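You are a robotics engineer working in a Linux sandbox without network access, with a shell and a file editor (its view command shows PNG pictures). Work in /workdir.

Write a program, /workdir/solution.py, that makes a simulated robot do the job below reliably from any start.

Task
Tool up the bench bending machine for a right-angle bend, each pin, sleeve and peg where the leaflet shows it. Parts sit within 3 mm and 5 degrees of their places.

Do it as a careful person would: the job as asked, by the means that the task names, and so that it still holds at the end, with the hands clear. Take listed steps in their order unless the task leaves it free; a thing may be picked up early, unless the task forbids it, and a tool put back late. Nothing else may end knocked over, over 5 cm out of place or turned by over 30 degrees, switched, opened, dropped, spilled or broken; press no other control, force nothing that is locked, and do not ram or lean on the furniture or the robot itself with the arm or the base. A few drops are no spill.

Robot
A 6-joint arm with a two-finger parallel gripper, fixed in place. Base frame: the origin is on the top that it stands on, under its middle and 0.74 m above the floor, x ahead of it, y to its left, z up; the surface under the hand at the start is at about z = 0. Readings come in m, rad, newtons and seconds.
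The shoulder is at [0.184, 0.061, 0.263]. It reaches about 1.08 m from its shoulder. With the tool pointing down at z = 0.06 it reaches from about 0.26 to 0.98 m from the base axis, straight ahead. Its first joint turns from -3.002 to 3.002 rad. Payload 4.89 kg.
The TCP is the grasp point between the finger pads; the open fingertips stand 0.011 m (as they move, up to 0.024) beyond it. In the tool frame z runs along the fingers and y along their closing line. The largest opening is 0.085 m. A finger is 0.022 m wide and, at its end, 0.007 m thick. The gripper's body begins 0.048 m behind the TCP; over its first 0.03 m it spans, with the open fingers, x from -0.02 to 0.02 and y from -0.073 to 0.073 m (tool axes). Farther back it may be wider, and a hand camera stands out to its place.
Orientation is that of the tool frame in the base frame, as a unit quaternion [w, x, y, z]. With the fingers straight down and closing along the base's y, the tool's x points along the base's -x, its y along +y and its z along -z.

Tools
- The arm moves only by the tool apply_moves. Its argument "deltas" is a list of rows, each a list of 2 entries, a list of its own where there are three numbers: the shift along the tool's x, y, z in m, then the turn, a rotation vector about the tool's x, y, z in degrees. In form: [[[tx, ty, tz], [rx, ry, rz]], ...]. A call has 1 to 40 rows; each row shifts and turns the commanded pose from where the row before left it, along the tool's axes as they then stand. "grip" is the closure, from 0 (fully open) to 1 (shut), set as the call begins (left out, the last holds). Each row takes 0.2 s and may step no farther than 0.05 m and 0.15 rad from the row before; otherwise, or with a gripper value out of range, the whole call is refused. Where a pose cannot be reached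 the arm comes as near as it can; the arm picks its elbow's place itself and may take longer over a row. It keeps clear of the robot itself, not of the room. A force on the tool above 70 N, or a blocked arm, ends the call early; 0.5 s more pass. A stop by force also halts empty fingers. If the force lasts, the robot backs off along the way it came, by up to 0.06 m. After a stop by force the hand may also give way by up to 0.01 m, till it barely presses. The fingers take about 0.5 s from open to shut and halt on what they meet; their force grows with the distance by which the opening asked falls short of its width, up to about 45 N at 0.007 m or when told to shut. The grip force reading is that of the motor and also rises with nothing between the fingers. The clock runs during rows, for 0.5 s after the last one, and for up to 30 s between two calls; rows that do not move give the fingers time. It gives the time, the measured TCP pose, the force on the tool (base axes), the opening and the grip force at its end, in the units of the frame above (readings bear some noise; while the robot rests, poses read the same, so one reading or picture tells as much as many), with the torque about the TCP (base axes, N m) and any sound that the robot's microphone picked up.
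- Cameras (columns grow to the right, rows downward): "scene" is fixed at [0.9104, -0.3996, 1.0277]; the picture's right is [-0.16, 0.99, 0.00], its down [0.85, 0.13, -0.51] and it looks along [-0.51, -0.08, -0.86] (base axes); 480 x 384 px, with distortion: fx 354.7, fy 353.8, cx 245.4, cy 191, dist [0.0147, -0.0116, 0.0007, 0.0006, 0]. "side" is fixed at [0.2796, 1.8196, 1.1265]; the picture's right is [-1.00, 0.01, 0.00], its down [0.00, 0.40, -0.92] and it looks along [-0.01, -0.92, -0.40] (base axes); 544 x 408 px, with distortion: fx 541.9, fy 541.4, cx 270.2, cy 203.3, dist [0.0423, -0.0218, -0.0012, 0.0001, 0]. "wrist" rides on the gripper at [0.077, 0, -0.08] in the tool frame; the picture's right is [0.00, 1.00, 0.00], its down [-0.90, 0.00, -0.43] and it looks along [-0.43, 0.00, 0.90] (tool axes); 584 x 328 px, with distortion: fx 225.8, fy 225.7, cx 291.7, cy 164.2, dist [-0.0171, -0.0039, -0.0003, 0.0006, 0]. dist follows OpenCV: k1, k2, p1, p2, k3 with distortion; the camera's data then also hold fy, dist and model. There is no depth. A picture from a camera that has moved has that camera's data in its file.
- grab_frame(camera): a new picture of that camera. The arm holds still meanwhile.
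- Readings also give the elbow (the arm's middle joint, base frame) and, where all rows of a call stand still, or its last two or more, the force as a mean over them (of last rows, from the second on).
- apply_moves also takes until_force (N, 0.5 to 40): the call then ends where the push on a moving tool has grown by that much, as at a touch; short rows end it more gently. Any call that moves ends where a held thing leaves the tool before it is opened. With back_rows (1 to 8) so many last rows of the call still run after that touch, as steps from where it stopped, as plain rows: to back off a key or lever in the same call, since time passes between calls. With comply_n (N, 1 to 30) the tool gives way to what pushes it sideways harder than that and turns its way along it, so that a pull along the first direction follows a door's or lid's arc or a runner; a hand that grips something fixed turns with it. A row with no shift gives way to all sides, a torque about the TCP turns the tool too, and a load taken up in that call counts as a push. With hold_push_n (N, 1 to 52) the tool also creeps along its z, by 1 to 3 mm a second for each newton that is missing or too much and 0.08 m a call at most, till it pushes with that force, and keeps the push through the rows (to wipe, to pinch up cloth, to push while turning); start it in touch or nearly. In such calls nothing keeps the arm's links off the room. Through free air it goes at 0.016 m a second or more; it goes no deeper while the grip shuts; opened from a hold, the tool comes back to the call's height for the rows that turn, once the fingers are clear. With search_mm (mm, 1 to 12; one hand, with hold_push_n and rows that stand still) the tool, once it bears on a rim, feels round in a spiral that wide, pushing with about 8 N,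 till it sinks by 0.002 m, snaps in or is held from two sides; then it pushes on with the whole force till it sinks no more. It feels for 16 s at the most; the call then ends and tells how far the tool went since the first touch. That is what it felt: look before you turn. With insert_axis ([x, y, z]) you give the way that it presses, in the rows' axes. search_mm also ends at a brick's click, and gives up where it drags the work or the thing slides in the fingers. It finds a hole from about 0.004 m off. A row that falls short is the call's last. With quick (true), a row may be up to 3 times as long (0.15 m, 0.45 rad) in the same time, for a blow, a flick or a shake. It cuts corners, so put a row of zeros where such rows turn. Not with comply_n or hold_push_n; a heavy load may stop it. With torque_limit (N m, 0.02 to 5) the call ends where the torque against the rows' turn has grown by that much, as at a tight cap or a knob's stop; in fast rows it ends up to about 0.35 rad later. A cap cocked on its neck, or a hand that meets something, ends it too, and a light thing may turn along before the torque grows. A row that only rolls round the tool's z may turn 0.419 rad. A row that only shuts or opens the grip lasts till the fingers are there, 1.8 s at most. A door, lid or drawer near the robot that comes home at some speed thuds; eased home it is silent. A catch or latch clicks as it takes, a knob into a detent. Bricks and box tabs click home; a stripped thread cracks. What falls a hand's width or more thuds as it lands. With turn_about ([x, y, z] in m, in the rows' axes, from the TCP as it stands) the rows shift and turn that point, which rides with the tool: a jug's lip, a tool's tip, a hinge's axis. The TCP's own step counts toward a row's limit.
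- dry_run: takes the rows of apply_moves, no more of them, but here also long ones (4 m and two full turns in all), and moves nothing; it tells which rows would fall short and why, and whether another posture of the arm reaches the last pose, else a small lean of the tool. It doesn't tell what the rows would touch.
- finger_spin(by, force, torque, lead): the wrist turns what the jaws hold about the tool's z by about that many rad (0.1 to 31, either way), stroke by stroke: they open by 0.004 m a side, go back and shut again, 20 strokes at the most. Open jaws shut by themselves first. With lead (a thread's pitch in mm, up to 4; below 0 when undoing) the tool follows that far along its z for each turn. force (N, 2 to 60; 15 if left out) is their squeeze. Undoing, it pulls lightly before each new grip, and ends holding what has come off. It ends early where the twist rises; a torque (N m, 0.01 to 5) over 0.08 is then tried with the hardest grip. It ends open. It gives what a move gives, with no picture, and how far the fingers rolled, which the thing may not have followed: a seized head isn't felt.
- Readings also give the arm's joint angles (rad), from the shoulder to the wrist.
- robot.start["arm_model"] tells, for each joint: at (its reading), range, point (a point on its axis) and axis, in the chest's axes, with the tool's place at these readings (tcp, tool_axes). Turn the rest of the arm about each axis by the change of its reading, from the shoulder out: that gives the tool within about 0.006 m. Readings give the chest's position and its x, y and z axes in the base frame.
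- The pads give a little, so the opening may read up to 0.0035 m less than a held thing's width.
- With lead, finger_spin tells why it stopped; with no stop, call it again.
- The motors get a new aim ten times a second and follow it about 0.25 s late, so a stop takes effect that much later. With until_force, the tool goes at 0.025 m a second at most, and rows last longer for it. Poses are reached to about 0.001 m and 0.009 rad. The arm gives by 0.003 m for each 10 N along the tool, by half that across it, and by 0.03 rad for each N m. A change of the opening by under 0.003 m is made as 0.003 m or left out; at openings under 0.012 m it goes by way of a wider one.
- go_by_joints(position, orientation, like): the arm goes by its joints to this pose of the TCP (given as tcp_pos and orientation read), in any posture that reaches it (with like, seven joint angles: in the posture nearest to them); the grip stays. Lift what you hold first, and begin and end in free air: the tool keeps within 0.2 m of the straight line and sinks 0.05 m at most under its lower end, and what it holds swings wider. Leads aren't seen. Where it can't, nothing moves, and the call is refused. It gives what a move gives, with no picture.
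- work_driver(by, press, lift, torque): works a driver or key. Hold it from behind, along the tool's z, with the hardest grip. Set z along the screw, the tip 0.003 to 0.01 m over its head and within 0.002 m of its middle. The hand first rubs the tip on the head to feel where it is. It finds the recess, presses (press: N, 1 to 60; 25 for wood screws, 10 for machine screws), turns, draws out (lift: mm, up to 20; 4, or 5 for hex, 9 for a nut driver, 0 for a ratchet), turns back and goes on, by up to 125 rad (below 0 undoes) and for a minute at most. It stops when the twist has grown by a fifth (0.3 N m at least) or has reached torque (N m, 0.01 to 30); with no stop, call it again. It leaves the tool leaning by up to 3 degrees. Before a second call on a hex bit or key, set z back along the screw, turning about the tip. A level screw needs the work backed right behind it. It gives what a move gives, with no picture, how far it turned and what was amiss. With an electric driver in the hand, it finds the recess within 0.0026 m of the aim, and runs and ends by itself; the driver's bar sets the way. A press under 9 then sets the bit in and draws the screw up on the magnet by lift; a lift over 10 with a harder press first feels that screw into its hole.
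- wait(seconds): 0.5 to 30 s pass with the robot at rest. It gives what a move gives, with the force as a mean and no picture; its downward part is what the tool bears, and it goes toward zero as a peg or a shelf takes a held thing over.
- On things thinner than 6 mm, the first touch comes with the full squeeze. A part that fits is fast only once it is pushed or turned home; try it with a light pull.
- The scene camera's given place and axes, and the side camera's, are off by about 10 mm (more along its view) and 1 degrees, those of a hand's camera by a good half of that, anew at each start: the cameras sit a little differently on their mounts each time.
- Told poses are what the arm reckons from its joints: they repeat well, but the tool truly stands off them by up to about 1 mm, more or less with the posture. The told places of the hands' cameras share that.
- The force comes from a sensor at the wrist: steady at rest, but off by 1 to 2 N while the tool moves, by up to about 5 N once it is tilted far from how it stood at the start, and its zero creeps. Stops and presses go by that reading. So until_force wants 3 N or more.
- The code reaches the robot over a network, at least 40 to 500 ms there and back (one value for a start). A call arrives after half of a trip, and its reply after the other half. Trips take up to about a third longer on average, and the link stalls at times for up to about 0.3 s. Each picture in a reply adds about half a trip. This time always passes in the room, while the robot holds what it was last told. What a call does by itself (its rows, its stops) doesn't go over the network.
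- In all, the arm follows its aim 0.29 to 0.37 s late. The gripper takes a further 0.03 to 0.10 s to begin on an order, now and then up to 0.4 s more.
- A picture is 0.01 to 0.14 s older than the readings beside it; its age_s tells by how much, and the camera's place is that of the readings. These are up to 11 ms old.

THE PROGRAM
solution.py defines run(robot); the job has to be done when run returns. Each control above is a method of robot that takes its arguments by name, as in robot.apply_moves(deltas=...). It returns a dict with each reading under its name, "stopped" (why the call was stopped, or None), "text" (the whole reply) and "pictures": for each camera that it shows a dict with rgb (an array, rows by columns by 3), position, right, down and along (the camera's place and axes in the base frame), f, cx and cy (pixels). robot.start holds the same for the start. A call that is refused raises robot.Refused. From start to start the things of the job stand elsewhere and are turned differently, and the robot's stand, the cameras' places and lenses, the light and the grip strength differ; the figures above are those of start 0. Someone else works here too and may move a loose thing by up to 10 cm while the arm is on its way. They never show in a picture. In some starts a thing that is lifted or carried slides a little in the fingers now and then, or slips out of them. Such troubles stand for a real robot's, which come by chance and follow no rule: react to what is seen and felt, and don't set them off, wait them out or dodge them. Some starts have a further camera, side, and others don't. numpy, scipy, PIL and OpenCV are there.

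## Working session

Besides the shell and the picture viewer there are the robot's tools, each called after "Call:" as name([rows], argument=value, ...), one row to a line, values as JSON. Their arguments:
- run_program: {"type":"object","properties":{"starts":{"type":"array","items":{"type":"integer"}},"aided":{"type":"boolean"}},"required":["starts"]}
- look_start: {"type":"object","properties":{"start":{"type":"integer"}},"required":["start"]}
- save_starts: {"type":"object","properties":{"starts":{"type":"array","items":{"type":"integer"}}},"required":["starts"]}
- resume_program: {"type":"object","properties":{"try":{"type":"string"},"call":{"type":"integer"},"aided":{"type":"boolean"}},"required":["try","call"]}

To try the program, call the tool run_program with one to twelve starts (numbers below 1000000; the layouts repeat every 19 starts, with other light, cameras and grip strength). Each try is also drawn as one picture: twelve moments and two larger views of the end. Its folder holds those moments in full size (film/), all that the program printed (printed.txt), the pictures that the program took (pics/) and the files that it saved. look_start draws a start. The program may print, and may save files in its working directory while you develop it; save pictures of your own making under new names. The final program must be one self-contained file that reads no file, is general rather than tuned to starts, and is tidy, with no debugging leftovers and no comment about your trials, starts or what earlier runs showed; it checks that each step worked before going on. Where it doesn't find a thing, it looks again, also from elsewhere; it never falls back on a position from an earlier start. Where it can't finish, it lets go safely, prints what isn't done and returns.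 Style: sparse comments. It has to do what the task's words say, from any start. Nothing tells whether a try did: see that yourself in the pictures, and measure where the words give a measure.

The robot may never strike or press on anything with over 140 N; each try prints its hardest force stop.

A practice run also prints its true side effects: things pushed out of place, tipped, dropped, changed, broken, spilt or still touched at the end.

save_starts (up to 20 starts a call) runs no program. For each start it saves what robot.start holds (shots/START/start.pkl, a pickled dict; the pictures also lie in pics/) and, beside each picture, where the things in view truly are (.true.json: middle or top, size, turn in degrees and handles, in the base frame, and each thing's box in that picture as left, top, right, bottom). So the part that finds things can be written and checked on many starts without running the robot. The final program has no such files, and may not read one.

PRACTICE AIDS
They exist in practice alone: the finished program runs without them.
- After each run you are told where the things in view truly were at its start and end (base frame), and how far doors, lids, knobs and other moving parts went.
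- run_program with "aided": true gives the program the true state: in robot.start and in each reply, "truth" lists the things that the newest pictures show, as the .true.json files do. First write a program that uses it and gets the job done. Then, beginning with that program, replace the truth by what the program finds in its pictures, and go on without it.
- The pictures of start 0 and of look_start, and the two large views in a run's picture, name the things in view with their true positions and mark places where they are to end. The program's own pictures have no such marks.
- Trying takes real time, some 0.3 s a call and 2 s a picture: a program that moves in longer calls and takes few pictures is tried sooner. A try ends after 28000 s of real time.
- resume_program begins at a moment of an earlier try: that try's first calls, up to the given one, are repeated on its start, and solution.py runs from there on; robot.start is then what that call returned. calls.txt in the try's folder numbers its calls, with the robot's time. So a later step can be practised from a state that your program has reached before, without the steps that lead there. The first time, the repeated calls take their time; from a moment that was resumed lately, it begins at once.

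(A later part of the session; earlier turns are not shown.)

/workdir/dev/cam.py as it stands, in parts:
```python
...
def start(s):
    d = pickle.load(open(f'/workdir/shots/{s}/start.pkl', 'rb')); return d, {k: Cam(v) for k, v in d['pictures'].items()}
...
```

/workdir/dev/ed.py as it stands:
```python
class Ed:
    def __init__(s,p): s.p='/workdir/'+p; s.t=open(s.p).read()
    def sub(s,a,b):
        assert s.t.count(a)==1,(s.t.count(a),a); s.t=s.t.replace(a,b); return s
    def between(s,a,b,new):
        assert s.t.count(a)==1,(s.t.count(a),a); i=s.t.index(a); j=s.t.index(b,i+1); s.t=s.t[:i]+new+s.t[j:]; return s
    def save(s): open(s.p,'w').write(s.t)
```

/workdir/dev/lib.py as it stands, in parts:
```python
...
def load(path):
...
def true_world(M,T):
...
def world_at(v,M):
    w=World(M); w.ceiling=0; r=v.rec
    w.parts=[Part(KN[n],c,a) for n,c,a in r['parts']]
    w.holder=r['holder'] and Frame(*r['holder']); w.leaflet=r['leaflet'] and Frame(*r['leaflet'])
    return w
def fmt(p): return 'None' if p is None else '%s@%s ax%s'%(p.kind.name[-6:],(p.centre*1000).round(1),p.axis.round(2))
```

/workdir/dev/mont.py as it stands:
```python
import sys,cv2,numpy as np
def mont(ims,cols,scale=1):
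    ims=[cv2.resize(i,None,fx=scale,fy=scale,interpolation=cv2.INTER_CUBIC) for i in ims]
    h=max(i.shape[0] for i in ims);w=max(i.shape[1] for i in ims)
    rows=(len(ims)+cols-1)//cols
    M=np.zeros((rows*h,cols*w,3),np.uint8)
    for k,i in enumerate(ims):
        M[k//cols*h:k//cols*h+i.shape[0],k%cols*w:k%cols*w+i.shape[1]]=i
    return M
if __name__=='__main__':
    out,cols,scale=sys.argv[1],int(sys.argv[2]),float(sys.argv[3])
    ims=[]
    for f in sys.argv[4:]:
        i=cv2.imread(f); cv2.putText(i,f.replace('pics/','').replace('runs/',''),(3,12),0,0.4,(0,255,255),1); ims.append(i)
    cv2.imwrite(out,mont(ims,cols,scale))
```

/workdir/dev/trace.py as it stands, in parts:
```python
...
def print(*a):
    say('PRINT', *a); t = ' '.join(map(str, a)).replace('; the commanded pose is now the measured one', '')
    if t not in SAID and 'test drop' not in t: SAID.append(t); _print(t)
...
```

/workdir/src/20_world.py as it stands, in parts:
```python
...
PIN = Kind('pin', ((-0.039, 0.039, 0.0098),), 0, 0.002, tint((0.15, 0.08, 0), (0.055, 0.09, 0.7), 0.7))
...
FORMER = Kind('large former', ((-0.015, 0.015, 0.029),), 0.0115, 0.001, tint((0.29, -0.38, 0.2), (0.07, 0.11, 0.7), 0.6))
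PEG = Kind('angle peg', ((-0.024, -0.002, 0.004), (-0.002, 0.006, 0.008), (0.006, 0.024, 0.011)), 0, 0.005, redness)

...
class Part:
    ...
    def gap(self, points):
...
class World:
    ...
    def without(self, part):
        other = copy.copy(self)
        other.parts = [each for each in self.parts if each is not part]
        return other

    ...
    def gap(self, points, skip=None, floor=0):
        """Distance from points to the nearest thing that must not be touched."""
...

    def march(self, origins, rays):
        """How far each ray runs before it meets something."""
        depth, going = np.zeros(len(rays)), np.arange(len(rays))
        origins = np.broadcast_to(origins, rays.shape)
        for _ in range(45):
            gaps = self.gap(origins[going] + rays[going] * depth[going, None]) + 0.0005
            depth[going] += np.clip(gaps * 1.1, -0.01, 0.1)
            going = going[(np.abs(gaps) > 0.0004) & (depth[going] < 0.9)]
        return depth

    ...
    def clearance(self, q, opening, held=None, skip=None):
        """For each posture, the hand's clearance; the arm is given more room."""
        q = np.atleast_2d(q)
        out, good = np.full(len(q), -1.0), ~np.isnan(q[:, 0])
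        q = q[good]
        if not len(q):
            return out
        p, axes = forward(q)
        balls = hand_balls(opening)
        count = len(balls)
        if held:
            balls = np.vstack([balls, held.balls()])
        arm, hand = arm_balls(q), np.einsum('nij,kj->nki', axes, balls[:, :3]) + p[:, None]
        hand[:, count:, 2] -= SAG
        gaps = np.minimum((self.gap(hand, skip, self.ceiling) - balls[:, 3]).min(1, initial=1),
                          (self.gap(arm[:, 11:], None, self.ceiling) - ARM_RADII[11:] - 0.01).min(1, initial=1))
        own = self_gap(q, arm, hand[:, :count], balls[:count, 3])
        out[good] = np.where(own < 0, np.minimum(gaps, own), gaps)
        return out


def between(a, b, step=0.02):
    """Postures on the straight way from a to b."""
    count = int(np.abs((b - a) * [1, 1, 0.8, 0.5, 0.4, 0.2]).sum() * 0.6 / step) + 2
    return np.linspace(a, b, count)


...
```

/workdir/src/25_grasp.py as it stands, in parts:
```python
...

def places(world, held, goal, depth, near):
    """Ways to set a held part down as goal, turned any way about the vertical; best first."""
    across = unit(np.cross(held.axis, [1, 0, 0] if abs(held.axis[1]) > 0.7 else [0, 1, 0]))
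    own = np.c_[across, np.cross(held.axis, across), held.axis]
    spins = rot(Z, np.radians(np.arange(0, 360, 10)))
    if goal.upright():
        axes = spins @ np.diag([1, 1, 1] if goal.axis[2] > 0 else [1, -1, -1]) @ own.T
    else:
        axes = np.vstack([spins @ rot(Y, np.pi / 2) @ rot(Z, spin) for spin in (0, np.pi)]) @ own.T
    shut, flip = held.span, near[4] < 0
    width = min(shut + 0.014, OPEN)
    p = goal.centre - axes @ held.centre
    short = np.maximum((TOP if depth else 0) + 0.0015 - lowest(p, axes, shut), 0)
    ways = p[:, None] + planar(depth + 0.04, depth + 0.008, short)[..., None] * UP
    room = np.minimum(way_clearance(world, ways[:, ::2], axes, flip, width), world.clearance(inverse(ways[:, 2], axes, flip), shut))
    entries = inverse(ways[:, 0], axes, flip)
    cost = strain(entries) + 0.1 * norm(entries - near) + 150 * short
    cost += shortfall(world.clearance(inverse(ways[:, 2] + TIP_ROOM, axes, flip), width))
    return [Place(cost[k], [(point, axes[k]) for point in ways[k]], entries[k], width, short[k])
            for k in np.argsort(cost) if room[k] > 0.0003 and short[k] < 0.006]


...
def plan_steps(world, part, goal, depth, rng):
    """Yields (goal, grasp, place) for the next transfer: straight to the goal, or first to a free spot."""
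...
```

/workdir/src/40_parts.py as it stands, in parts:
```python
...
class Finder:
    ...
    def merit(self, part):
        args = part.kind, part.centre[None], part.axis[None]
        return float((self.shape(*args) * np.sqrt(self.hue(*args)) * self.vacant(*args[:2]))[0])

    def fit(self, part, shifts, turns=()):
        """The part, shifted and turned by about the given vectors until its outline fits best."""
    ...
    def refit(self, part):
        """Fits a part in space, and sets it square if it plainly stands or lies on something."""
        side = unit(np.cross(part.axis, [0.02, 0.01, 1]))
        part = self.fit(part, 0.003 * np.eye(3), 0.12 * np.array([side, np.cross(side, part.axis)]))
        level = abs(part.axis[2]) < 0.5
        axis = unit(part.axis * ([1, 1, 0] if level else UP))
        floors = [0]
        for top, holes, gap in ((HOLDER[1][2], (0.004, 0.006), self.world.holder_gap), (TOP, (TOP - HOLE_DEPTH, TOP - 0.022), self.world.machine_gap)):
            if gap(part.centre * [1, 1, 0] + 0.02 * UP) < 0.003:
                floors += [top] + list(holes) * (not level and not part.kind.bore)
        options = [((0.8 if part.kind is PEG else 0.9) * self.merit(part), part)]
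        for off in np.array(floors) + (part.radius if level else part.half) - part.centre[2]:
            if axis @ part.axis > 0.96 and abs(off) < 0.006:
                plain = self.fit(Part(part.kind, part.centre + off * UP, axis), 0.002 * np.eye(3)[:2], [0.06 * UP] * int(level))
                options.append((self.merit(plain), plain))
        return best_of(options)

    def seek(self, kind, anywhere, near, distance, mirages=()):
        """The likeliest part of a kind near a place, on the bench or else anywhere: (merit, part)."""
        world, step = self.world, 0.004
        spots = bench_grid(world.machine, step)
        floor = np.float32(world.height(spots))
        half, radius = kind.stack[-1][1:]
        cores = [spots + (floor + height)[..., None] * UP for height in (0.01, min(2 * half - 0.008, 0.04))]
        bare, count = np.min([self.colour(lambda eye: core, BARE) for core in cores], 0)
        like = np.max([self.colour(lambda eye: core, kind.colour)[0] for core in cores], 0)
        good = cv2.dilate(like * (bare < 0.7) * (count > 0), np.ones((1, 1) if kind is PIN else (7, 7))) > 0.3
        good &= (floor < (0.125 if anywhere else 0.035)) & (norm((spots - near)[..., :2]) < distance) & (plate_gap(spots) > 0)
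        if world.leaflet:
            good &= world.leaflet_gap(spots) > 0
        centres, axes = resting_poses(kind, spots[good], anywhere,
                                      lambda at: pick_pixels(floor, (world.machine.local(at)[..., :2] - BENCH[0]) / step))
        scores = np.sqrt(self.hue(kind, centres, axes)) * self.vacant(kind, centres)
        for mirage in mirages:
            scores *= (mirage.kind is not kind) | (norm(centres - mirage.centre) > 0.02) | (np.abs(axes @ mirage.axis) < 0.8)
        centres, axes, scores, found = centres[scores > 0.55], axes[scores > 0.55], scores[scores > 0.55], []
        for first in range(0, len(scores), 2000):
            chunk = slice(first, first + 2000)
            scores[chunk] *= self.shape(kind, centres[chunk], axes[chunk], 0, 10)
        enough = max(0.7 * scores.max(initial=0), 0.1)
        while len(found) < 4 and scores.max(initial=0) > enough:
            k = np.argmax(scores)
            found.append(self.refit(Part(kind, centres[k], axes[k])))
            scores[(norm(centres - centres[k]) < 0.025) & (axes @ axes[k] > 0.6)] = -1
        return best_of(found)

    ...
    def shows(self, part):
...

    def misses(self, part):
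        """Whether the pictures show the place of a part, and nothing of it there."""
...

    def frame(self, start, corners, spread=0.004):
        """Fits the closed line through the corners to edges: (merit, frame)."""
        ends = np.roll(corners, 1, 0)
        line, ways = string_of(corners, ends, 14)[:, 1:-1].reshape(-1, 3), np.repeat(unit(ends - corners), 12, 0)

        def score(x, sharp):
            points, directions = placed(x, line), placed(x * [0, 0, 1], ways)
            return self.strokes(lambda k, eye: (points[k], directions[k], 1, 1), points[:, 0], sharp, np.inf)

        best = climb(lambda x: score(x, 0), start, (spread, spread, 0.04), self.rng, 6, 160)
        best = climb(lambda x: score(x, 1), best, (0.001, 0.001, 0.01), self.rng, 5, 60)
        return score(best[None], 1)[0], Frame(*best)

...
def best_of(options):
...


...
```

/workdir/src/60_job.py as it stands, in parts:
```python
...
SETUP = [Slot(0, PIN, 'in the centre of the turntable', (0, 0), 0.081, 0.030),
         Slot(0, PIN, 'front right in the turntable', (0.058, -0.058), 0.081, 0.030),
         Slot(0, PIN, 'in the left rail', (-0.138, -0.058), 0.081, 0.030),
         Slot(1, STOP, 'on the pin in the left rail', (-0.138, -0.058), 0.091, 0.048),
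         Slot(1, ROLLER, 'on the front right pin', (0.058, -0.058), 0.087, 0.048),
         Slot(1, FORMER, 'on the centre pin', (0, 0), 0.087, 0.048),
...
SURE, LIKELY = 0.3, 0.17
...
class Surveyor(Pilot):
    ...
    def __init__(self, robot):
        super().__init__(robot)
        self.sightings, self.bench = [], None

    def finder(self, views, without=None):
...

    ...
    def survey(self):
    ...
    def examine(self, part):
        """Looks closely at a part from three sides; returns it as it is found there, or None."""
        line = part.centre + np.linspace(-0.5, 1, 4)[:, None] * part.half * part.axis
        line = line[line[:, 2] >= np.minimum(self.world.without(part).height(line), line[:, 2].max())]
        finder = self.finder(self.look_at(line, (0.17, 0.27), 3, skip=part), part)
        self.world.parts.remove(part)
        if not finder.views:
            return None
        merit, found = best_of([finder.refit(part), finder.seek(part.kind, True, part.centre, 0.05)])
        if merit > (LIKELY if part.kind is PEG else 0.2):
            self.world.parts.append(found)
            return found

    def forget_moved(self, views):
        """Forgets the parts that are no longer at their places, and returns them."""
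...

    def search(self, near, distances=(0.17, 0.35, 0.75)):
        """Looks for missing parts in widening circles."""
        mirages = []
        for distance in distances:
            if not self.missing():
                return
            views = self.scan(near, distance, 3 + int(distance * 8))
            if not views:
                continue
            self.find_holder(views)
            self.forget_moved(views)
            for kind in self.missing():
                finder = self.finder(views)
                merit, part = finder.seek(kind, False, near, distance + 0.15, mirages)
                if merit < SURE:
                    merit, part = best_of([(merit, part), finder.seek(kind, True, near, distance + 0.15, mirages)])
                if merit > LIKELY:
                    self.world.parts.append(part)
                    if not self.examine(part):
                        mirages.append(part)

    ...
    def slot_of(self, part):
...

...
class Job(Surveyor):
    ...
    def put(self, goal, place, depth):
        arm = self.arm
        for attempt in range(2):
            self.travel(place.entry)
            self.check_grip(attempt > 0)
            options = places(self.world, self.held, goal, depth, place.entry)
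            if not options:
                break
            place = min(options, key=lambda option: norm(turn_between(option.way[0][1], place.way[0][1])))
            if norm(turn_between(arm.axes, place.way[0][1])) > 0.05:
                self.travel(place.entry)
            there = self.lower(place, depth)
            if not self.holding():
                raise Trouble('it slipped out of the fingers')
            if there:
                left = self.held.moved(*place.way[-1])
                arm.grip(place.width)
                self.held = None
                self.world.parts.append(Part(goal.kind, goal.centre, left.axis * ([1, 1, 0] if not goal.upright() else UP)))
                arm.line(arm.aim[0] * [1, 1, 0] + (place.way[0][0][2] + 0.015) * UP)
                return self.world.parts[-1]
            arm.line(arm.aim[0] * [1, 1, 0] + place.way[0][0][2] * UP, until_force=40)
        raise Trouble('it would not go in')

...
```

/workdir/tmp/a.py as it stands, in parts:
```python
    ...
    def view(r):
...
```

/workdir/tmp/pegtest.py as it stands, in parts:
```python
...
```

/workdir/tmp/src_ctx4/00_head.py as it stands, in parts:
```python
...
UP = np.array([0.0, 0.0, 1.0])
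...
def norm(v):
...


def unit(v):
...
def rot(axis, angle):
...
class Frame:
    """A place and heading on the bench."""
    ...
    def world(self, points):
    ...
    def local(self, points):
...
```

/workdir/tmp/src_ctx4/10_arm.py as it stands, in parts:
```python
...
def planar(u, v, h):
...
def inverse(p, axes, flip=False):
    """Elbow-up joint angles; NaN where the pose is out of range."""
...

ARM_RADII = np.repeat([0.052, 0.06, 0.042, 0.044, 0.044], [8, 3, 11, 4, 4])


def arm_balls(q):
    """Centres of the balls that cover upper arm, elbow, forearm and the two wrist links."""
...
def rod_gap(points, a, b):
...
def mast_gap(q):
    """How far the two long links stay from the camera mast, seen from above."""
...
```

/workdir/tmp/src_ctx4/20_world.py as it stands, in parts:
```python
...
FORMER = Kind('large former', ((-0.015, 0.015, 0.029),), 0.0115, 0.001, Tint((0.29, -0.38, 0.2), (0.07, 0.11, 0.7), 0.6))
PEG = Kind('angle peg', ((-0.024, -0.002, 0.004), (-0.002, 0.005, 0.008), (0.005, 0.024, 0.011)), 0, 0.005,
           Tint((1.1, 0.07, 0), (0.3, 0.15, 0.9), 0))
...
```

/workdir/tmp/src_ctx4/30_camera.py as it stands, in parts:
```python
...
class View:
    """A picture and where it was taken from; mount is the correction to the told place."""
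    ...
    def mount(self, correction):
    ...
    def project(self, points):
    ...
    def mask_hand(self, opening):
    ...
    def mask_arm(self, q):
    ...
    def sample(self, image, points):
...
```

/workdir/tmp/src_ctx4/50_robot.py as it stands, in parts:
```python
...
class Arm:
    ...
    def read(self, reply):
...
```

View /workdir/tmp/a.png

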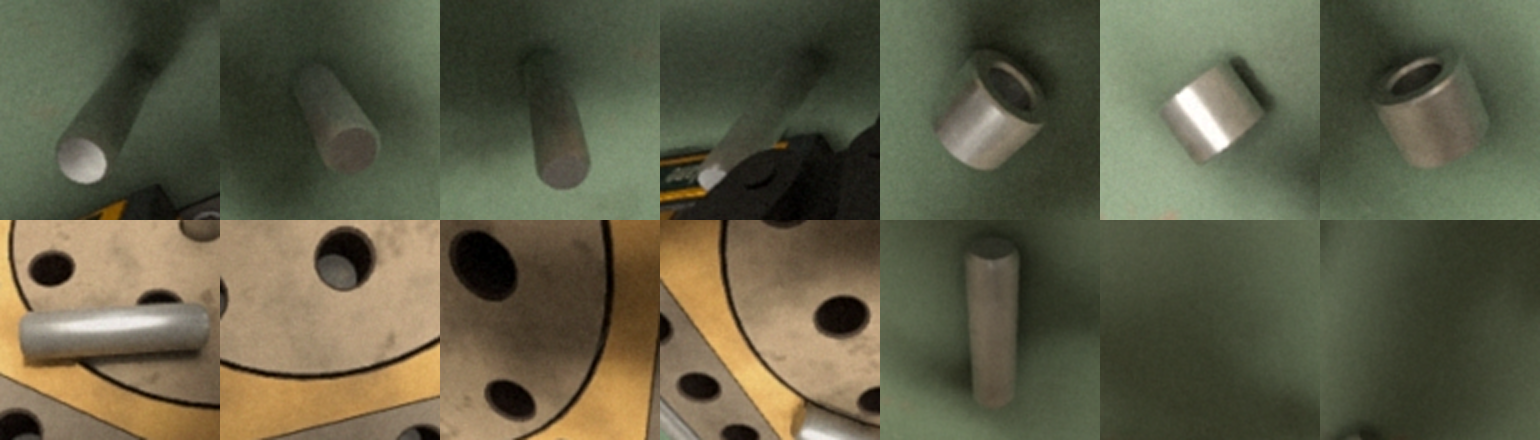

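```bash
cd /workdir && cat > dev/merits.py <<'E'
import glob,re,sys,collections,numpy as np
T=collections.defaultdict(list);F=collections.defaultdict(list);ms=[]
for f in sorted(sum([glob.glob('runs/%s/log.txt'%a) for a in sys.argv[1:]],[])):
    m=None
    for l in open(f):
        s=re.search(r'seek\((.*?), True, .*0.05\) -> \[([-\d.e]+)',l)
        if s: m=float(s[2])
        s=re.search(r'TRUTH (\w+) err ([\d.]+) (.*?) local.* (v\d+)',l)
        if s: (T if float(s[2])<5 and s[1]=='found' else F)[s[3]].append((round(m,2),f[5:-8].replace('_start','/')+s[4]+('!' if float(s[2])<5 else '')))
        s=re.search(r'merit misses ([-\d.]+)',l)
        if s: ms.append(float(s[1]))
for k in T: print(k,'true',len(T[k]),sorted(T[k])[:5],'\n   false',len(F[k]),sorted(F[k])[::-1][:6])
print(sorted(collections.Counter(ms).items()))
E
python3 dev/merits.py '021*' '019*' '020*' '018*' '017*'; sed 's/  */ /g' runs/021_start29/log.txt | grep -B4 "cannot be taken')" | grep -v look_at | cut -c1-170
```

```text
pin true 60 [(0.25, '019/59v14!'), (0.25, '019/59v17!'), (0.26, '021/12v41!'), (0.27, '019/60v47!'), (0.28, '021/12v33!')] 
   false 19 [(0.16, '021/29v331'), (0.16, '021/29v228'), (0.15, '021/12v93'), (0.14, '021/29v268'), (0.14, '021/29v236'), (0.14, '021/12v25')]
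stop sleeve true 10 [(0.21, '021/12v132!'), (0.3, '021/4v77!'), (0.31, '019/57v72!'), (0.34, '019/58v83!'), (0.36, '019/61v70!')] 
   false 1 [(0.12, '021/12v126!')]
bright roller true 14 [(0.22, '021/12v238!'), (0.24, '021/12v162!'), (0.25, '021/12v154!'), (0.25, '021/12v170!'), (0.25, '021/12v178!')] 
   false 7 [(0.2, '021/12v202!'), (0.19, '021/12v210!'), (0.08, '021/4v168'), (0.0, '021/4v88'), (0.0, '021/4v193'), (0.0, '021/4v140')]
large former true 8 [(0.32, '021/12v257!'), (0.34, '019/60v80!'), (0.37, '021/10v80!'), (0.38, '021/4v146!'), (0.4, '021/29v225!')] 
   false 0 []
angle peg true 23 [(0.18, '019/60v101!'), (0.28, '019/61v111!'), (0.31, '021/4v152!'), (0.34, '021/29v14!'), (0.35, '019/61v103!')] 
   false 7 [(0.28, '019/60v91'), (0.19, '019/61v14'), (0.15, '019/61v226'), (0.14, '019/61v234'), (0.11, '019/61v157'), (0.09, '019/61v188')]
[(-0.0, 3), (0.01, 1), (0.06, 1), (0.07, 4), (0.08, 1), (0.09, 4), (0.1, 2), (0.11, 2), (0.12, 2), (0.13, 2), (0.14, 2), (0.15, 2), (0.16, 3), (0.17, 6), (0.18, 4), (0.19, 5), (0.2, 5)]
 768 advance(pin in the left rail, 1)
 772 examine(pin@[ 334.4 -418.4 66. ] ax[ 0.18 -0.6 0.78])
 790 seek(pin, True, [ 0.334 -0.418 0.066], 0.05) -> [0.1408, pin@[ 350.1 -470.1 249.7] ax[ 0.8 -0.51 0.31]] 
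 790 advance(pin in the left rail, 1) !! Trouble('it cannot be taken')
--
 941 advance(pin in the left rail, 2)
 945 examine(pin@[1075.5 -429.1 -4.4] ax[-0.64 0.66 0.4 ])
 961 seek(pin, True, [ 1.076 -0.429 -0.004], 0.05) -> [0.09211, pin@[1046.9 -403.5 40.7] ax[ 0.22 -0.49 0.85]] 
 961 advance(pin in the left rail, 2) !! Trouble('it cannot be taken')
--
1867 seek(angle peg, True, [ 1.051 -0.404 0.011], 0.05) -> [0.626, le peg@[1051.2 -404.1 11. ] ax[-0.52 0.85 0. ]] 
1867 examine -> le peg@[1051.2 -404.1 11. ] ax[-0.52 0.85 0. ] 
1867 TRUTH found err 0.9 angle peg local [-533. 350. 11.] tilt 90 v251
1867 advance(angle peg in the 90 degree hole, 0) !! Trouble('it cannot be taken')
```

```bash
cd /workdir && diff -rq src tmp/src_ctx4; grep -n "forget_moved\|misses(" src/*.py dev/trace.py | cut -c1-150; sed 's/  */ /g' runs/021_start29/log.txt | grep -B4 "examine -> pin@\[ 334\|examine -> pin@\[1075" | grep -v look_at | cut -c1-200
```

```text
Files src/20_world.py and tmp/src_ctx4/20_world.py differ
Files src/25_grasp.py and tmp/src_ctx4/25_grasp.py differ
Files src/40_parts.py and tmp/src_ctx4/40_parts.py differ
Files src/60_job.py and tmp/src_ctx4/60_job.py differ
src/30_camera.py:182:    def misses(x):
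src/40_parts.py:253:    def misses(self, part):
src/60_job.py:252:    def forget_moved(self, views):
src/60_job.py:256:                and self.finder(views, part).misses(part)]
src/60_job.py:270:            self.forget_moved(views)
src/60_job.py:304:        if self.forget_moved([view]):
dev/trace.py:37:for n in ('pick', 'press_home', 'forget_moved', 'look_at', 'flip_wrist', 'rise'): wrap(Job, n, lambda s, *a: 'p%s o%.4f' % ((s.arm.p *
 746 seek(pin, True, [ 0.668 -0.029 0.236], 0.5, []) -> [0.1753, pin@[ 357.5 -387.1 151.6] ax[ 0.61 -0.06 0.79]] 
 746 examine(pin@[ 357.5 -387.1 151.6] ax[ 0.61 -0.06 0.79])
 768 seek(pin, True, [ 0.358 -0.387 0.152], 0.05) -> [0.238, pin@[ 334.4 -418.4 66. ] ax[ 0.18 -0.6 0.78]] 
 768 examine -> pin@[ 334.4 -418.4 66. ] ax[ 0.18 -0.6 0.78] 
--
 923 seek(pin, True, [ 0.413 -0.42 0.211], 0.9, [pin@[ 298.8 -225.3 9.5] ax[0.25 0.96 0.13]]) -> [0.1582, pin@[602.1 12.2 87.1] ax[-0. -0.02 1. ]] 
 923 examine(pin@[1076. -430.2 5.6] ax[-0.7 0.68 0.19])
 941 seek(pin, True, [ 1.076 -0.43 0.006], 0.05) -> [0.1126, pin@[1049.1 -419. 7.8] ax[-0.24 0.95 0.18]] 
 941 examine -> pin@[1075.5 -429.1 -4.4] ax[-0.64 0.66 0.4 ] 
```

```bash
cd /workdir && export OMP_NUM_THREADS=1 OPENBLAS_NUM_THREADS=1 && cat > tmp/e1.py <<'E'
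import sys; sys.path.insert(0,'dev')
from ed import Ed
e=Ed('src/20_world.py')
e.sub('''    def march(self''','''    def bears(self, part):
        """Whether a part rests on something, neither floating nor sunk into the bench."""
        solid, balls = self.without(part), part.balls()
        solid.leaflet = None
        return balls[:, 2].min() > 0 and (solid.gap(balls[:, :3]) - balls[:, 3]).min() < 0.008

    def march(self''')
e.save()
e=Ed('src/40_parts.py')
e.sub('''                options.append((self.merit(plain), plain))
        return best_of(options)
''','''                options.append((self.merit(plain), plain))
        return best_of([option for option in options if self.world.bears(option[1])])
''')
e.between("    def misses(self, part):","    def frame(",'''    def misses(self, part, faint):
        """Whether the pictures show the place of a part, and next to nothing of it there."""
        return self.shows(part) and self.merit(self.fit(part, 0.002 * np.eye(3)[:2])) < faint

''')
e.save()
e=Ed('src/60_job.py')
e.sub("        self.sightings, self.bench = [], None\n","        self.sightings, self.bench, self.faint = [], None, 0.08\n")
e.sub("if merit > (LIKELY if part.kind is PEG else 0.2):","if merit > (0.2 if part.kind is PIN else LIKELY):")
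e.between("    def forget_moved(","    def search(",'''    def recheck(self, views):
        """Examines the parts that seem to have left their places; returns whether there were any."""
        doubted = [part for part in self.world.parts
                   if any(view.shows(view.project(part.centre)) for view in views) and not self.slot_of(part)
                   and self.finder(views, part).misses(part, self.faint)]
        for part in doubted:
            found = self.examine(part)
            if found and norm(found.centre - part.centre) < 0.004:
                self.faint -= 0.03  # a false alarm: the pictures are poor
        return bool(doubted)

''')
e.t=e.t.replace('forget_moved','recheck')
e.save()
e=Ed('dev/trace.py'); e.t=e.t.replace('forget_moved','recheck'); e.save()
E
python3 tmp/e1.py; python3 tmp/pegtest.py | awk '{printf "%s %s %s | ", $4,$8,$10; if (NR%10==0) print ""}'; sed 's/  */ /g' runs/021_start10/log.txt | grep -B22 "would not go in')" | grep -v "look_at\|merit" | cut -c1-190 | head -24;  sed 's/  */ /g' runs/021_start15/log.txt | grep -B9 -A6 "pick.*in the way" | grep -v "look_at" | cut -c1-190
```

```text
0.42 25.4 178 | 0.34 26.2 179 | 0.50 11.0 90 | 0.57 11.0 90 | 0.62 30.0 3 | 0.62 11.0 90 | 0.35 24.0 180 | 0.54 11.0 90 | 0.52 11.0 90 | 0.34 96.0 180 | 
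0.36 97.9 175 | 0.40 97.2 174 | 0.36 96.0 180 | 0.50 11.0 90 | 0.53 11.0 90 | 0.37 83.0 90 | 0.35 81.1 85 | 0.45 24.0 180 | 0.39 83.0 90 | 0.44 8.9 77 | 
0.50 24.0 180 | 0.60 11.0 90 | 0.51 11.0 90 | 0.58 11.0 90 | 0.57 9.5 80 | 0.55 9.7 81 | 0.58 9.5 77 | 0.58 9.8 79 | 0.58 9.0 76 | 0.40 81.7 80 | 
 988 put(former@[ 477.3 -128.3 87. ] ax[0. 0. 1.], cost 0.1 lean 0 , 0.048)
 996 believed former@[ 0.1 -0. 7.1] ax[ 0. 0. -1.] o0.0561
 998 check_grip(False) -> None former@[-0.1 0. 7.1] ax[ 0. 0. -1.] v82
1017 follow stopped [ 477.8 -128.1 94.2] stopped in row 3: the force on the tool changed by as much as was asked; the commanded pose now lies on the ro
1017 lower(cost 0.0 lean 0 , 0.048) -> True off [0.4 0.1 0.1] f[ 1. -0. -5.]
1023 put -> former@[ 477.3 -128.3 87. ] ax[0. 0. 1.] 
1023 verify(former@[ 477.3 -128.3 87. ] ax[0. 0. 1.])
1024 advance(angle peg in the 90 degree hole, 0)
1025 approach(le peg@[708.5 -92.7 26.1] ax[-0.03 -0. -1. ], cost 1.6 lean 45 )
1033 forget_moved([v84]) -> [] p[716.8 -89.1 112.6] o0.0459
1033 approach -> le peg@[708.1 -93. 26.1] ax[-0.03 -0. -1. ] 
1050 pick(le peg@[708.1 -93. 26.1] ax[-0.03 -0. -1. ], cost 1.6 lean 45 ) -> None p[715.8 -89.5 112.4] o0.0216
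1050 put(le peg@[706.3 123.8 11. ] ax[ 0.34 -0.94 -0. ], cost 1.1 lean -46 , 0)
1061 believed le peg@[ 0.2 0. 12.1] ax[-0.69 0. 0.73] o0.0216
1062 check_grip(False) -> None le peg@[ 0.2 0. 12.2] ax[-0.69 0. 0.73] v85
1062 put(le peg@[706.3 123.8 11. ] ax[ 0.34 -0.94 -0. ], cost 1.1 lean -46 , 0) !! Trouble('it would not go in')
1062 advance(angle peg in the 90 degree hole, 0) !! Trouble('it would not go in')
 487 lower(cost 0.0 lean -45 , 0.03) -> True off [ 0.2 -0.7 0.4] f[-1. -1. 2.]
 490 put -> pin@[ 302.2 -378.3 81. ] ax[0. 0. 1.] 
 490 verify(pin@[ 302.2 -378.3 81. ] ax[0. 0. 1.])
 490 merit verify 0.29 pin@[ 303. -378.7 80.7] ax[0. 0. 1.]
 490 advance(pin in the left rail, 0)
 491 approach(pin@[ 569. -344.3 9.8] ax[-0.77 0.64 0. ], cost 1.9 lean -45 )
 496 forget_moved([v43]) -> [] p[ 540.2 -319.7 111.2] o0.0441
 496 approach -> pin@[ 568.2 -345.7 9.8] ax[-0.76 0.65 0. ] 
 502 follow stopped [ 539.9 -316.9 45.3] stopped in row 6: the arm was blocked (forearm on something outside); the commanded pose is now the measured o
 507 pick(pin@[ 568.2 -345.7 9.8] ax[-0.76 0.65 0. ], cost 1.9 lean -45 ) !! Trouble('something is in the way of the fingers')
 507 examine(pin@[ 568.2 -345.7 9.8] ax[-0.76 0.65 0. ])
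 520 seek(pin, True, [ 0.568 -0.346 0.01 ], 0.05) -> [0.4842, pin@[ 568.2 -345.7 9.8] ax[-0.76 0.65 0. ]] 
 520 examine -> pin@[ 568.2 -345.7 9.8] ax[-0.76 0.65 0. ] 
 520 TRUTH found err 0.4 pin local [-140. -238. 10.] tilt 90 v46
 520 advance(pin in the left rail, 0) !! Trouble('something is in the way of the fingers')
```

```bash
cd /workdir && export OMP_NUM_THREADS=1 OPENBLAS_NUM_THREADS=1 && grep -l "arm was blocked" runs/*/log.txt runs/*/printed.txt 2>/dev/null; grep -h -o "arm was blocked ([^)]*)" runs/*/log.txt runs/*/printed.txt | sort | uniq -c; cat > tmp/a.py <<'E'
exec(open('dev/lib.py').read())
d=pickle.load(open('runs/021_start15/survey.pkl','rb')); M=Frame(*d['machine']); r=d['rec'][43]
for p in (r['p'],np.array([.5399,-.3169,.0453])):
    q=inverse(p,r['axes'],r['q'][4]<0); a=arm_balls(q)
    print(q,'mastgap',mast_gap(q)); print('elbow',a[11],'wrist',a[21],'w2',a[25],a[29]); print('local',M.local(a[[11,21,25,29]]).round(3).tolist())
print(r['q'])
E
python3 tmp/a.py; grep -n -i "block" runs/021_start15/calls.txt | cut -c1-300; ls runs/021_start15/film; cat runs/021_start15/pics/000_scene.json | head -c 400; ls shots/15/pics 2>/dev/null
```

```text
runs/018_start55/log.txt
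runs/021_start15/log.txt
      2 arm was blocked (forearm on something outside)
[-0.8717  0.6521  2.3459  3.7735  1.4556 -0.1271] mastgap 0.2232655404945669
elbow [ 0.2313 -0.1929  0.6008] wrist [ 0.2674 -0.2359  0.2128] w2 [ 0.3646 -0.1541  0.2128] [ 0.4152 -0.2143  0.2899]
local [[0.223, -0.168, 0.601], [0.169, -0.154, 0.213], [0.137, -0.277, 0.213], [0.061, -0.257, 0.29]]
[-0.8676  0.8647  2.3053  3.9458  1.4584 -0.1241] mastgap 0.2523518458001769
elbow [ 0.2745 -0.2421  0.5388] wrist [ 0.2673 -0.2337  0.1469] w2 [ 0.3641 -0.1515  0.1469] [ 0.4149 -0.2114  0.224 ]
local [[0.159, -0.153, 0.539], [0.17, -0.156, 0.147], [0.139, -0.279, 0.147], [0.063, -0.259, 0.224]]
[-0.873  0.651  2.346  3.772  1.456 -0.127]
00_0s.png
01_29s.png
02_99s.png
03_126s.png
04_188s.png
05_240s.png
06_349s.png
07_440s.png
08_616s.png
09_762s.png
10_993s.png
11_1050s.png
{"position": [1.0033, -0.3081, 0.8942], "right": [-0.0954, 0.9954, 0.0], "down": [0.7473, 0.0716, -0.6607], "along": [-0.6577, -0.063, -0.7507], "f": 444.2, "cx": 245.4, "cy": 191.0, "fy": 443.0, "dist": [0.0147, -0.0116, 0.0007, 0.0006, 0], "model": "radial", "age_s": 0.027}000_scene.json
000_scene.png
000_scene.true.json
000_side.json
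000_side.png
000_side.true.json
000_wrist.json
000_wrist.png
000_wrist.true.json
```

```bash
cd /workdir && export OMP_NUM_THREADS=1 OPENBLAS_NUM_THREADS=1 && sed 's/  */ /g' runs/018_start55/log.txt | grep -B5 -A3 "arm was blocked" | cut -c1-200; grep -n "" runs/021_start15/calls.txt | sed -n '1,3p' | cut -c1-200;  awk '/grab_frame/{n++} n==44' runs/021_start15/calls.txt | head -6 | cut -c1-260; ls runs/021_start15/pics | wc -l
```

```text
 506 merit verify 0.44 le peg@[ 516.4 -485.7 11.2] ax[-0.98 0.18 0. ]
 506 advance(angle peg in the 90 degree hole, 0)
 506 approach(le peg@[ 516.7 -485.7 11. ] ax[-0.98 0.17 0. ], cost 1.4 lean 45 )
 514 forget_moved([v50]) -> [] p[ 494. -481.2 113.6] o0.0464
 514 approach -> le peg@[ 515.5 -485.8 11. ] ax[-0.99 0.17 0. ] 
 518 follow stopped [ 492.9 -475.8 49.1] stopped in row 5: the arm was blocked (forearm on something outside); the commanded pose is now the measured o
 520 pick(le peg@[ 515.5 -485.8 11. ] ax[-0.99 0.17 0. ], cost 1.4 lean 45 ) !! Trouble('something is in the way of the fingers')
 520 examine(le peg@[ 515.5 -485.8 11. ] ax[-0.99 0.17 0. ])
 534 look_at(arr(4, 3), [0.17, 0.27], 3, le peg@[ 515.5 -485.8 11. ] ax[-0.99 0.17 0. ]) -> [v51, v52, v53] p[ 475.2 -510.5 123. ] o0.0853
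1:1 1.1 s apply_moves
2:2 9.4 s apply_moves
3:3 9.5 s grab_frame
176 385.1 s grab_frame
177 386.4 s apply_moves
178 391.5 s apply_moves
179 394.9 s apply_moves
180 396.1 s apply_moves
181 399.7 s apply_moves
246
```

View /workdir/runs/021_start15/film/06_349s.png

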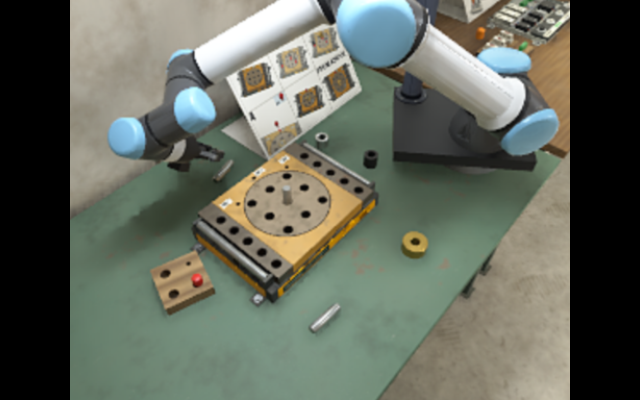

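```bash
cd /workdir && export OMP_NUM_THREADS=1 OPENBLAS_NUM_THREADS=1 && cat > tmp/a.py <<'E'
exec(open('dev/lib.py').read())
for run,n,p in (('021_start15',43,[.5399,-.3169,.0453]),('018_start55',50,[.4929,-.4758,.0491])):
    d=pickle.load(open('runs/%s/survey.pkl'%run,'rb')); M=Frame(*d['machine']); r=d['rec'][n]
    class V: rec=r
    w=world_at(V,M)
    q=inverse(np.array(p),r['axes'],r['q'][4]<0); a=arm_balls(q); S=rot(Z,q[0]); f=unit(a[21]-a[11]); B=np.c_[f,S[:,1],np.cross(f,S[:,1])]
    print(run,q,'elbow',a[11],'wrist',a[21],'local',M.local(a[21]))
    G=np.stack(np.meshgrid(*[np.arange(-.2,.2,.004)]*3),-1).reshape(-1,3)+a[21]
    for name,g in [('machine',w.machine_gap),('plate',plate_gap),('bench',lambda P:P[:,2])]+[(fmt(x),x.gap) for x in w.parts]:
        P=G[g(G)<0]
        if len(P):
            dd=rod_gap(P,a[11],a[21]); k=dd.argmin()
            if dd[k]<.16: print('  ',name,'%.3f'%dd[k],'along,v,n from wrist',(P[k]-a[21])@B)
E
python3 tmp/a.py; python3 - <<'E'
import pickle
d=pickle.load(open('/workdir/shots/15/start.pkl','rb')); print(d['text'][:600])
E
```

```text
021_start15 [-0.8676  0.8647  2.3053  3.9458  1.4584 -0.1241] elbow [ 0.2745 -0.2421  0.5388] wrist [ 0.2673 -0.2337  0.1469] local [ 0.1702 -0.1558  0.1469]
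   machine 0.081 along,v,n from wrist [ 0.0754 -0.0212  0.0209]
   plate 0.129 along,v,n from wrist [ 0.0466 -0.0786 -0.0916]
   bench 0.148 along,v,n from wrist [0.1479 0.     0.0042]
   former@[ 369.1 -157.9   15. ] ax[ 0. -0.  1.] 0.156 along,v,n from wrist [0.1199 0.0994 0.0037]
   pin@[ 302.2 -378.3   81. ] ax[0. 0. 1.] 0.142 along,v,n from wrist [ 0.0245 -0.0635  0.1252]
018_start55 [-1.296   0.8012  2.0722  3.2836  0.8834  2.1653] elbow [ 0.1496 -0.2919  0.5587] wrist [ 0.1777 -0.3919  0.1807] local [ 0.1004 -0.095   0.1807]
   machine 0.112 along,v,n from wrist [ 0.108   0.     -0.0297]
   pin@[ 193.6 -529.    81. ] ax[ 0. -0.  1.] 0.144 along,v,n from wrist [ 0.0955 -0.0193  0.106 ]
   pin@[ 186.6 -447.5   81. ] ax[-0. -0.  1.] 0.080 along,v,n from wrist [ 0.0742 -0.0092  0.0286]
   roller@[ 186.4 -447.4   87. ] ax[0. 0. 1.] 0.089 along,v,n from wrist [ 0.0873 -0.0109  0.0159]
   former@[ 194.  -529.2   87. ] ax[-0. -0.  1.] 0.138 along,v,n from wrist [ 0.106  -0.0265  0.0838]
time_s: 0.0
tcp_pos: [0.0215, -0.5601, 0.2859]
orientation: [0.0, 0.001, 1.0, 0.0]
contact_force: [0.0, 0.0, 0.0]
wrist_torque: [0.0, 0.0, 0.0]
opening: 0.0852
grasp_force: 0.1
joint angles: [-1.88, 0.199, 0.0, 1.77, 1.969, 1.571, -1.878]
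elbow: [0.0409, -0.082, 0.6802]
chest position: [-0.0001, 0.0001, 0.2629]
chest axes: [[1.0, -0.0002, 0.0], [0.0002, 1.0, 0.0], [0.0, 0.0, 1.0]]
```

```bash
cd /workdir && export OMP_NUM_THREADS=1 OPENBLAS_NUM_THREADS=1 && cat > tmp/e1.py <<'E'
import sys; sys.path.insert(0,'dev')
from ed import Ed
e=Ed('src/20_world.py')
e.sub("""        gaps = np.minimum((self.gap(hand, skip, self.ceiling) - balls[:, 3]).min(1, initial=1),
                          (self.gap(arm[:, 11:], None, self.ceiling) - ARM_RADII[11:] - 0.01).min(1, initial=1))
""","""        knuckle = arm[:, 21] + 0.02 * unit(arm[:, 21] - arm[:, 11])
        gaps = np.min([(self.gap(hand, skip, self.ceiling) - balls[:, 3]).min(1),
                       (self.gap(arm[:, 11:], None, self.ceiling) - ARM_RADII[11:] - 0.01).min(1),
                       self.gap(knuckle, None, self.ceiling) - KNUCKLE], 0)
""")
e.sub("(-0.002, 0.006, 0.008), (0.006, 0.024, 0.011)","(-0.002, 0.005, 0.008), (0.005, 0.024, 0.011)")
e.save()
e=Ed('src/10_arm.py')
e.sub("[8, 3, 11, 4, 4])\n","[8, 3, 11, 4, 4])\nKNUCKLE = 0.082  # room round the forearm's end, which stands out beyond the wrist\n")
e.save()
e=Ed('src/40_parts.py')
e.sub("options = [((0.8 if part.kind is PEG else 0.9) * self.merit(part), part)]","options = [((0.9 if part.kind is not PEG else 0.6 if axis[2] < 0 else 0.8) * self.merit(part), part)]")
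e.save()
e=Ed('src/25_grasp.py')
e.sub("def places(world, held, goal, depth, near):","def places(world, held, goal, depth, near, slack=0.006):")
e.sub("short[k] < 0.006]","short[k] < slack]")
e.save()
e=Ed('src/60_job.py')
e.sub("places(self.world, self.held, goal, depth, place.entry)","places(self.world, self.held, goal, depth, place.entry, 0.009)")
e.save()
E
python3 tmp/e1.py; python3 tmp/pegtest.py | awk '{printf "%s %s %s | ", $4,$8,$10; if (NR%10==0) print ""}'; cat dev/cover.py; cat > dev/plans.py <<'E'
exec(open('dev/lib.py').read())
W=pickle.load(open('tmp/worlds.pkl','rb')); print(type(W), type(W[0]) , len(W[0]))
E
python3 dev/plans.py
```

```text
0.41 24.0 180 | 0.33 24.0 180 | 0.48 11.0 90 | 0.53 11.0 90 | 0.63 30.2 2 | 0.61 11.0 90 | 0.36 24.0 180 | 0.51 11.0 90 | 0.49 11.0 90 | 0.34 96.0 180 | 
0.32 96.0 180 | 0.33 74.0 0 | 0.36 96.0 180 | 0.48 11.0 90 | 0.52 11.0 90 | 0.33 83.0 90 | 0.34 81.2 85 | 0.45 24.0 180 | 0.21 83.0 90 | 0.42 8.8 76 | 
0.50 24.0 180 | 0.57 11.0 90 | 0.45 11.0 90 | 0.56 11.0 90 | 0.57 9.2 77 | 0.54 11.0 90 | 0.57 9.3 76 | 0.54 9.5 79 | 0.57 9.4 78 | 0.37 81.4 79 | 
exec(open('/workdir/dev/lib.py').read())
import os
if not os.path.exists('tmp/worlds.pkl'):
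    W={}
    for s in range(19):
        V,M,T,d=load('tmp/sv%d.pkl'%s); W[s]=(d['machine'],T)
    pickle.dump(W,open('tmp/worlds.pkl','wb'))
W=pickle.load(open('tmp/worlds.pkl','rb'))
def case(n):
    rng=np.random.default_rng(n)
    while True:
        s=rng.integers(19); w=true_world(Frame(*W[s][0]),W[s][1])
        if not w.leaflet or not w.holder or len(w.parts)!=7: continue
        k=rng.integers(7); slot=SETUP[k]; G=lambda sl: Part(sl.kind,w.machine.world([*sl.place,sl.height]))
        for sl in SETUP[:k+1]:
            old=[p for p in w.parts if p.kind is sl.kind and p.centre[2]<.06][0]; w.parts.remove(old)
            if sl is not slot: w.parts.append(G(sl))
        goal=G(slot); c=old.centre+(goal.centre-old.centre)*rng.random()+rng.normal(0,.03,3); a=rng.uniform(0,6.28); d=np.array([np.cos(a),np.sin(a),0])
        up=slot.kind.bore and rng.random()<.4
        p=Part(slot.kind,c,UP if up else np.cross(d,UP)); p.centre[2]=p.half if up else p.radius
        w.leaflet_margin=0
        def gap(p):
            b=p.balls(); return (w.gap(b[:,:3],None,-1)-b[:,3]).min()-.001
        if gap(p)<0.002: continue
        run=0
        while gap(p)>0.0003 and run<(.1 if up or slot.kind is PEG else .3): g=min(gap(p),.02); p.centre+=d*g; run+=g
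        if gap(p)>0.0003: continue
        if not up and rng.random()<.5:
            for _ in range(60):
                o=[Part(p.kind,p.centre+.0004*np.cross(UP,p.axis),rot(Z,t)@p.axis) for t in (.03,-.03)]; o=max(o,key=gap)
                if gap(o)<0: break
                p=o
                while 0.003>gap(p)>.0003: p.centre+=np.cross(UP,p.axis)*.0003
        w.leaflet_margin=.009; w.parts.append(p)
        b=p.balls()[:,:3]; what=min([(np.min(f(b)),n) for f,n in ((w.machine_gap,'machine'),(w.holder_gap,'holder'),(w.leaflet_gap,'leaflet'),(plate_gap,'plate'),(lambda b:.012,'other'))])[1]
        return s,w,p,goal,slot,what
if __name__=='__main__':
    from collections import Counter; C=Counter()
    for n in eval(sys.argv[1]):
        s,w,p,goal,slot,what=case(n); rng=np.random.default_rng(0); res='direct'; t=time.time(); p0=fmt(p)
        for it in range(3):
            st=next(plan_steps(w,p,goal,slot.depth,rng),None)
            if not st: res='stuck'; continue
            if st[0] is goal: break
            res='via%d'%it; w.parts.remove(p); p=st[0]; w.parts.append(p)
        else: res='FAIL'+res
        C[what,res]+=1
        if res not in('direct','via0'): print(n,s,what,res,p0,(w.machine.local(p.centre)*1000).round(),'%.0fs'%(time.time()-t),flush=True)
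    print(sorted(C.items()))
<class 'dict'> <class 'tuple'> 2
```

```bash
cd /workdir && export OMP_NUM_THREADS=1 OPENBLAS_NUM_THREADS=1 && cat > tmp/e1.py <<'E'
import sys; sys.path.insert(0,'dev')
from ed import Ed
e=Ed('src/40_parts.py')
e.between("        options = [((0.9 if part.kind","    def seek(",'''        merit = self.merit(part) * self.world.bears(part)
        options = [((0.9 if part.kind is not PEG else 0.6 if axis[2] < 0 else 0.8) * merit, part)]
        for off in np.array(floors) + (part.radius if level else part.half) - part.centre[2]:
            if axis @ part.axis > 0.96 and abs(off) < 0.006:
                plain = self.fit(Part(part.kind, part.centre + off * UP, axis), 0.002 * np.eye(3)[:2], [0.06 * UP] * int(level))
                options.append((self.merit(plain), plain))
        best, part = best_of(options)
        return max(best, merit), part

''')
e.sub("enough = max(0.7 * scores.max(initial=0), 0.1)","enough = max((0.4 if kind is PEG else 0.7) * scores.max(initial=0), 0.1)")
e.sub("while len(found) < 4 and","while len(found) < 5 and")
e.save()
E
python3 tmp/e1.py; (python3 tmp/pegtest.py | awk '{printf "%s %s %s | ", $4,$8,$10; if (NR%10==0) print ""}') & cat > dev/plans.py <<'E'
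exec(open('dev/lib.py').read())
W=pickle.load(open('tmp/worlds.pkl','rb'))
for s in range(19):
    w=true_world(Frame(*W[s][0]),W[s][1]); out=[]; rng=np.random.default_rng(0)
    for slot in SETUP:
        goal=Part(slot.kind,w.machine.world([*slot.place,slot.height]))
        L=[p for p in w.parts if p.kind is slot.kind and p.centre[2]<.06]
        if not L: out.append('-'); continue
        p=min(L,key=lambda part:-w.gap(part.centre[None]+0.03*UP,part)[0]); o=''
        for it in range(3):
            st=next(plan_steps(w,p,goal,slot.depth,rng),None)
            if not st: o+='STUCK'; break
            o+='%.1f%s>'%(st[1].cost+st[2].cost,'F'*int(st[1].entry[4]<0)); w.parts.remove(p); p=st[0]; w.parts.append(p)
            if p is goal: break
        out.append(o)
    print(s,' '.join(out),flush=True)
E
python3 dev/plans.py; wait
```

```text
0 0.3> 0.1> 0.1> 2.4> 1.1F> 0.1> 0.1>
1 0.6> 0.1> 0.1> 1.2> 0.1> 0.8> 0.1>
2 0.4> 0.2> 0.1> 0.2> 0.1> 0.8> 0.1>
3 0.1> 0.1> 0.1> 1.2> 0.9> 0.1> 0.1>
4 0.1> 0.2> 0.1> 2.2F> 0.1> 1.7F> 3.3>1.6>
5 0.2> 0.1> 0.1> 2.0F> 1.2> 2.3F> 0.1>
6 0.1> 0.1> 0.2> 2.4F> 0.1> 2.3F> 0.4>
7 0.1> 0.1> 0.4> 0.9> 0.1> 2.3F> 0.2>
8 0.6> 0.1> 0.1> 0.4> 1.6> 0.6> 0.2>
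9 0.3> 0.1> 0.1> 1.2> 0.1> 1.2> 0.1>
10 0.1> 0.1> 1.7> 2.3> 0.3> 0.1> 0.1>1.8>1.7>
11 0.1> 0.1> 0.1> 0.9> 0.1> 0.6> 0.1>
12 0.2> 0.2> 0.1> 0.8> 0.6> 0.5> 0.5>1.7>
13 0.1> 0.1> 0.1> 1.8F> 0.5> 0.3> 0.1>
14 0.1> 0.1> 0.1> 1.3> 2.0> 0.1> 0.1>
15 0.1> 0.1> 0.1> 0.6> 0.4> 0.1> 0.1>
16 0.2> 0.3> 0.1> 1.3> 2.2F> 0.5> 0.1>
17 0.1> 0.1> 0.2> 0.6> 0.9> 1.0> 0.3>2.0>
18 0.1> 0.1> 0.1> 0.6> 1.3> 0.4> 0.4>1.5>
0.53 24.0 180 | 0.42 24.0 180 | 0.48 11.0 90 | 0.54 11.0 90 | 0.78 30.2 2 | 0.63 11.0 90 | 0.43 24.0 180 | 0.54 11.0 90 | 0.50 11.0 90 | 0.41 96.0 180 | 
0.45 96.0 180 | 0.50 97.2 174 | 0.43 96.0 180 | 0.49 11.0 90 | 0.55 11.0 90 | 0.34 83.0 90 | 0.42 81.2 85 | 0.50 24.0 180 | 0.35 83.0 90 | 0.53 8.8 76 | 
0.58 24.0 180 | 0.59 11.0 90 | 0.49 11.0 90 | 0.57 11.0 90 | 0.72 9.2 77 | 0.63 11.0 90 | 0.71 9.3 76 | 0.67 9.5 79 | 0.71 9.4 78 | 0.46 81.4 79 | 
```

```bash
cd /workdir && export OMP_NUM_THREADS=1 OPENBLAS_NUM_THREADS=1 && cat > tmp/a.py <<'E'
exec(open('dev/lib.py').read())
x,sl=np.meshgrid(np.linspace(-.21,.21,300),np.linspace(.297,0,212)); F=planar(x,sl*.5,sl*.866)
best={}
for run in sorted(glob.glob('runs/01[789]_*')+glob.glob('runs/020*')):
    L=int(run.split('start')[1])%19
    d=pickle.load(open(run+'/survey.pkl','rb')); lf=d['rec'][-1]['leaflet']
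    if not lf: print('no leaflet',run); continue
    P=Frame(*lf).world(F); C=P[::21,::20]
    for r in d['rec']:
        v=View(dict(r['picture'],rgb=np.zeros((328,584,3),np.uint8))); v.mount(d['mount'])
        if ((C-v.p)@v.axes[:,2]).min()<.05: continue
        px=v.project(C)
        if v.shows(px).mean()<.8: continue
        v.mask_hand(r['opening']); v.mask_arm(r['q'])
        sc=v.shows(px).mean()**6*min(norm(np.diff(px,axis=0)).mean(),norm(np.diff(px,axis=1)).mean())
        if sc>best.get(L,(0,))[0]:
            rgb=r['picture']['rgb']; best[L]=sc,v.sample(rgb if rgb.ndim==3 else cv2.imdecode(rgb,1),P)
ims=[]
for L in range(20):
    im=np.ascontiguousarray(best[L][1]) if L in best else np.zeros((212,300,3),np.uint8); cv2.putText(im,str(L),(2,205),0,.6,(255,0,0),2); ims.append(im)
save('tmp/a.png',np.vstack([np.hstack(ims[i:i+5]) for i in range(0,20,5)]))
E
python3 tmp/a.py
```

```text
(no output)
```

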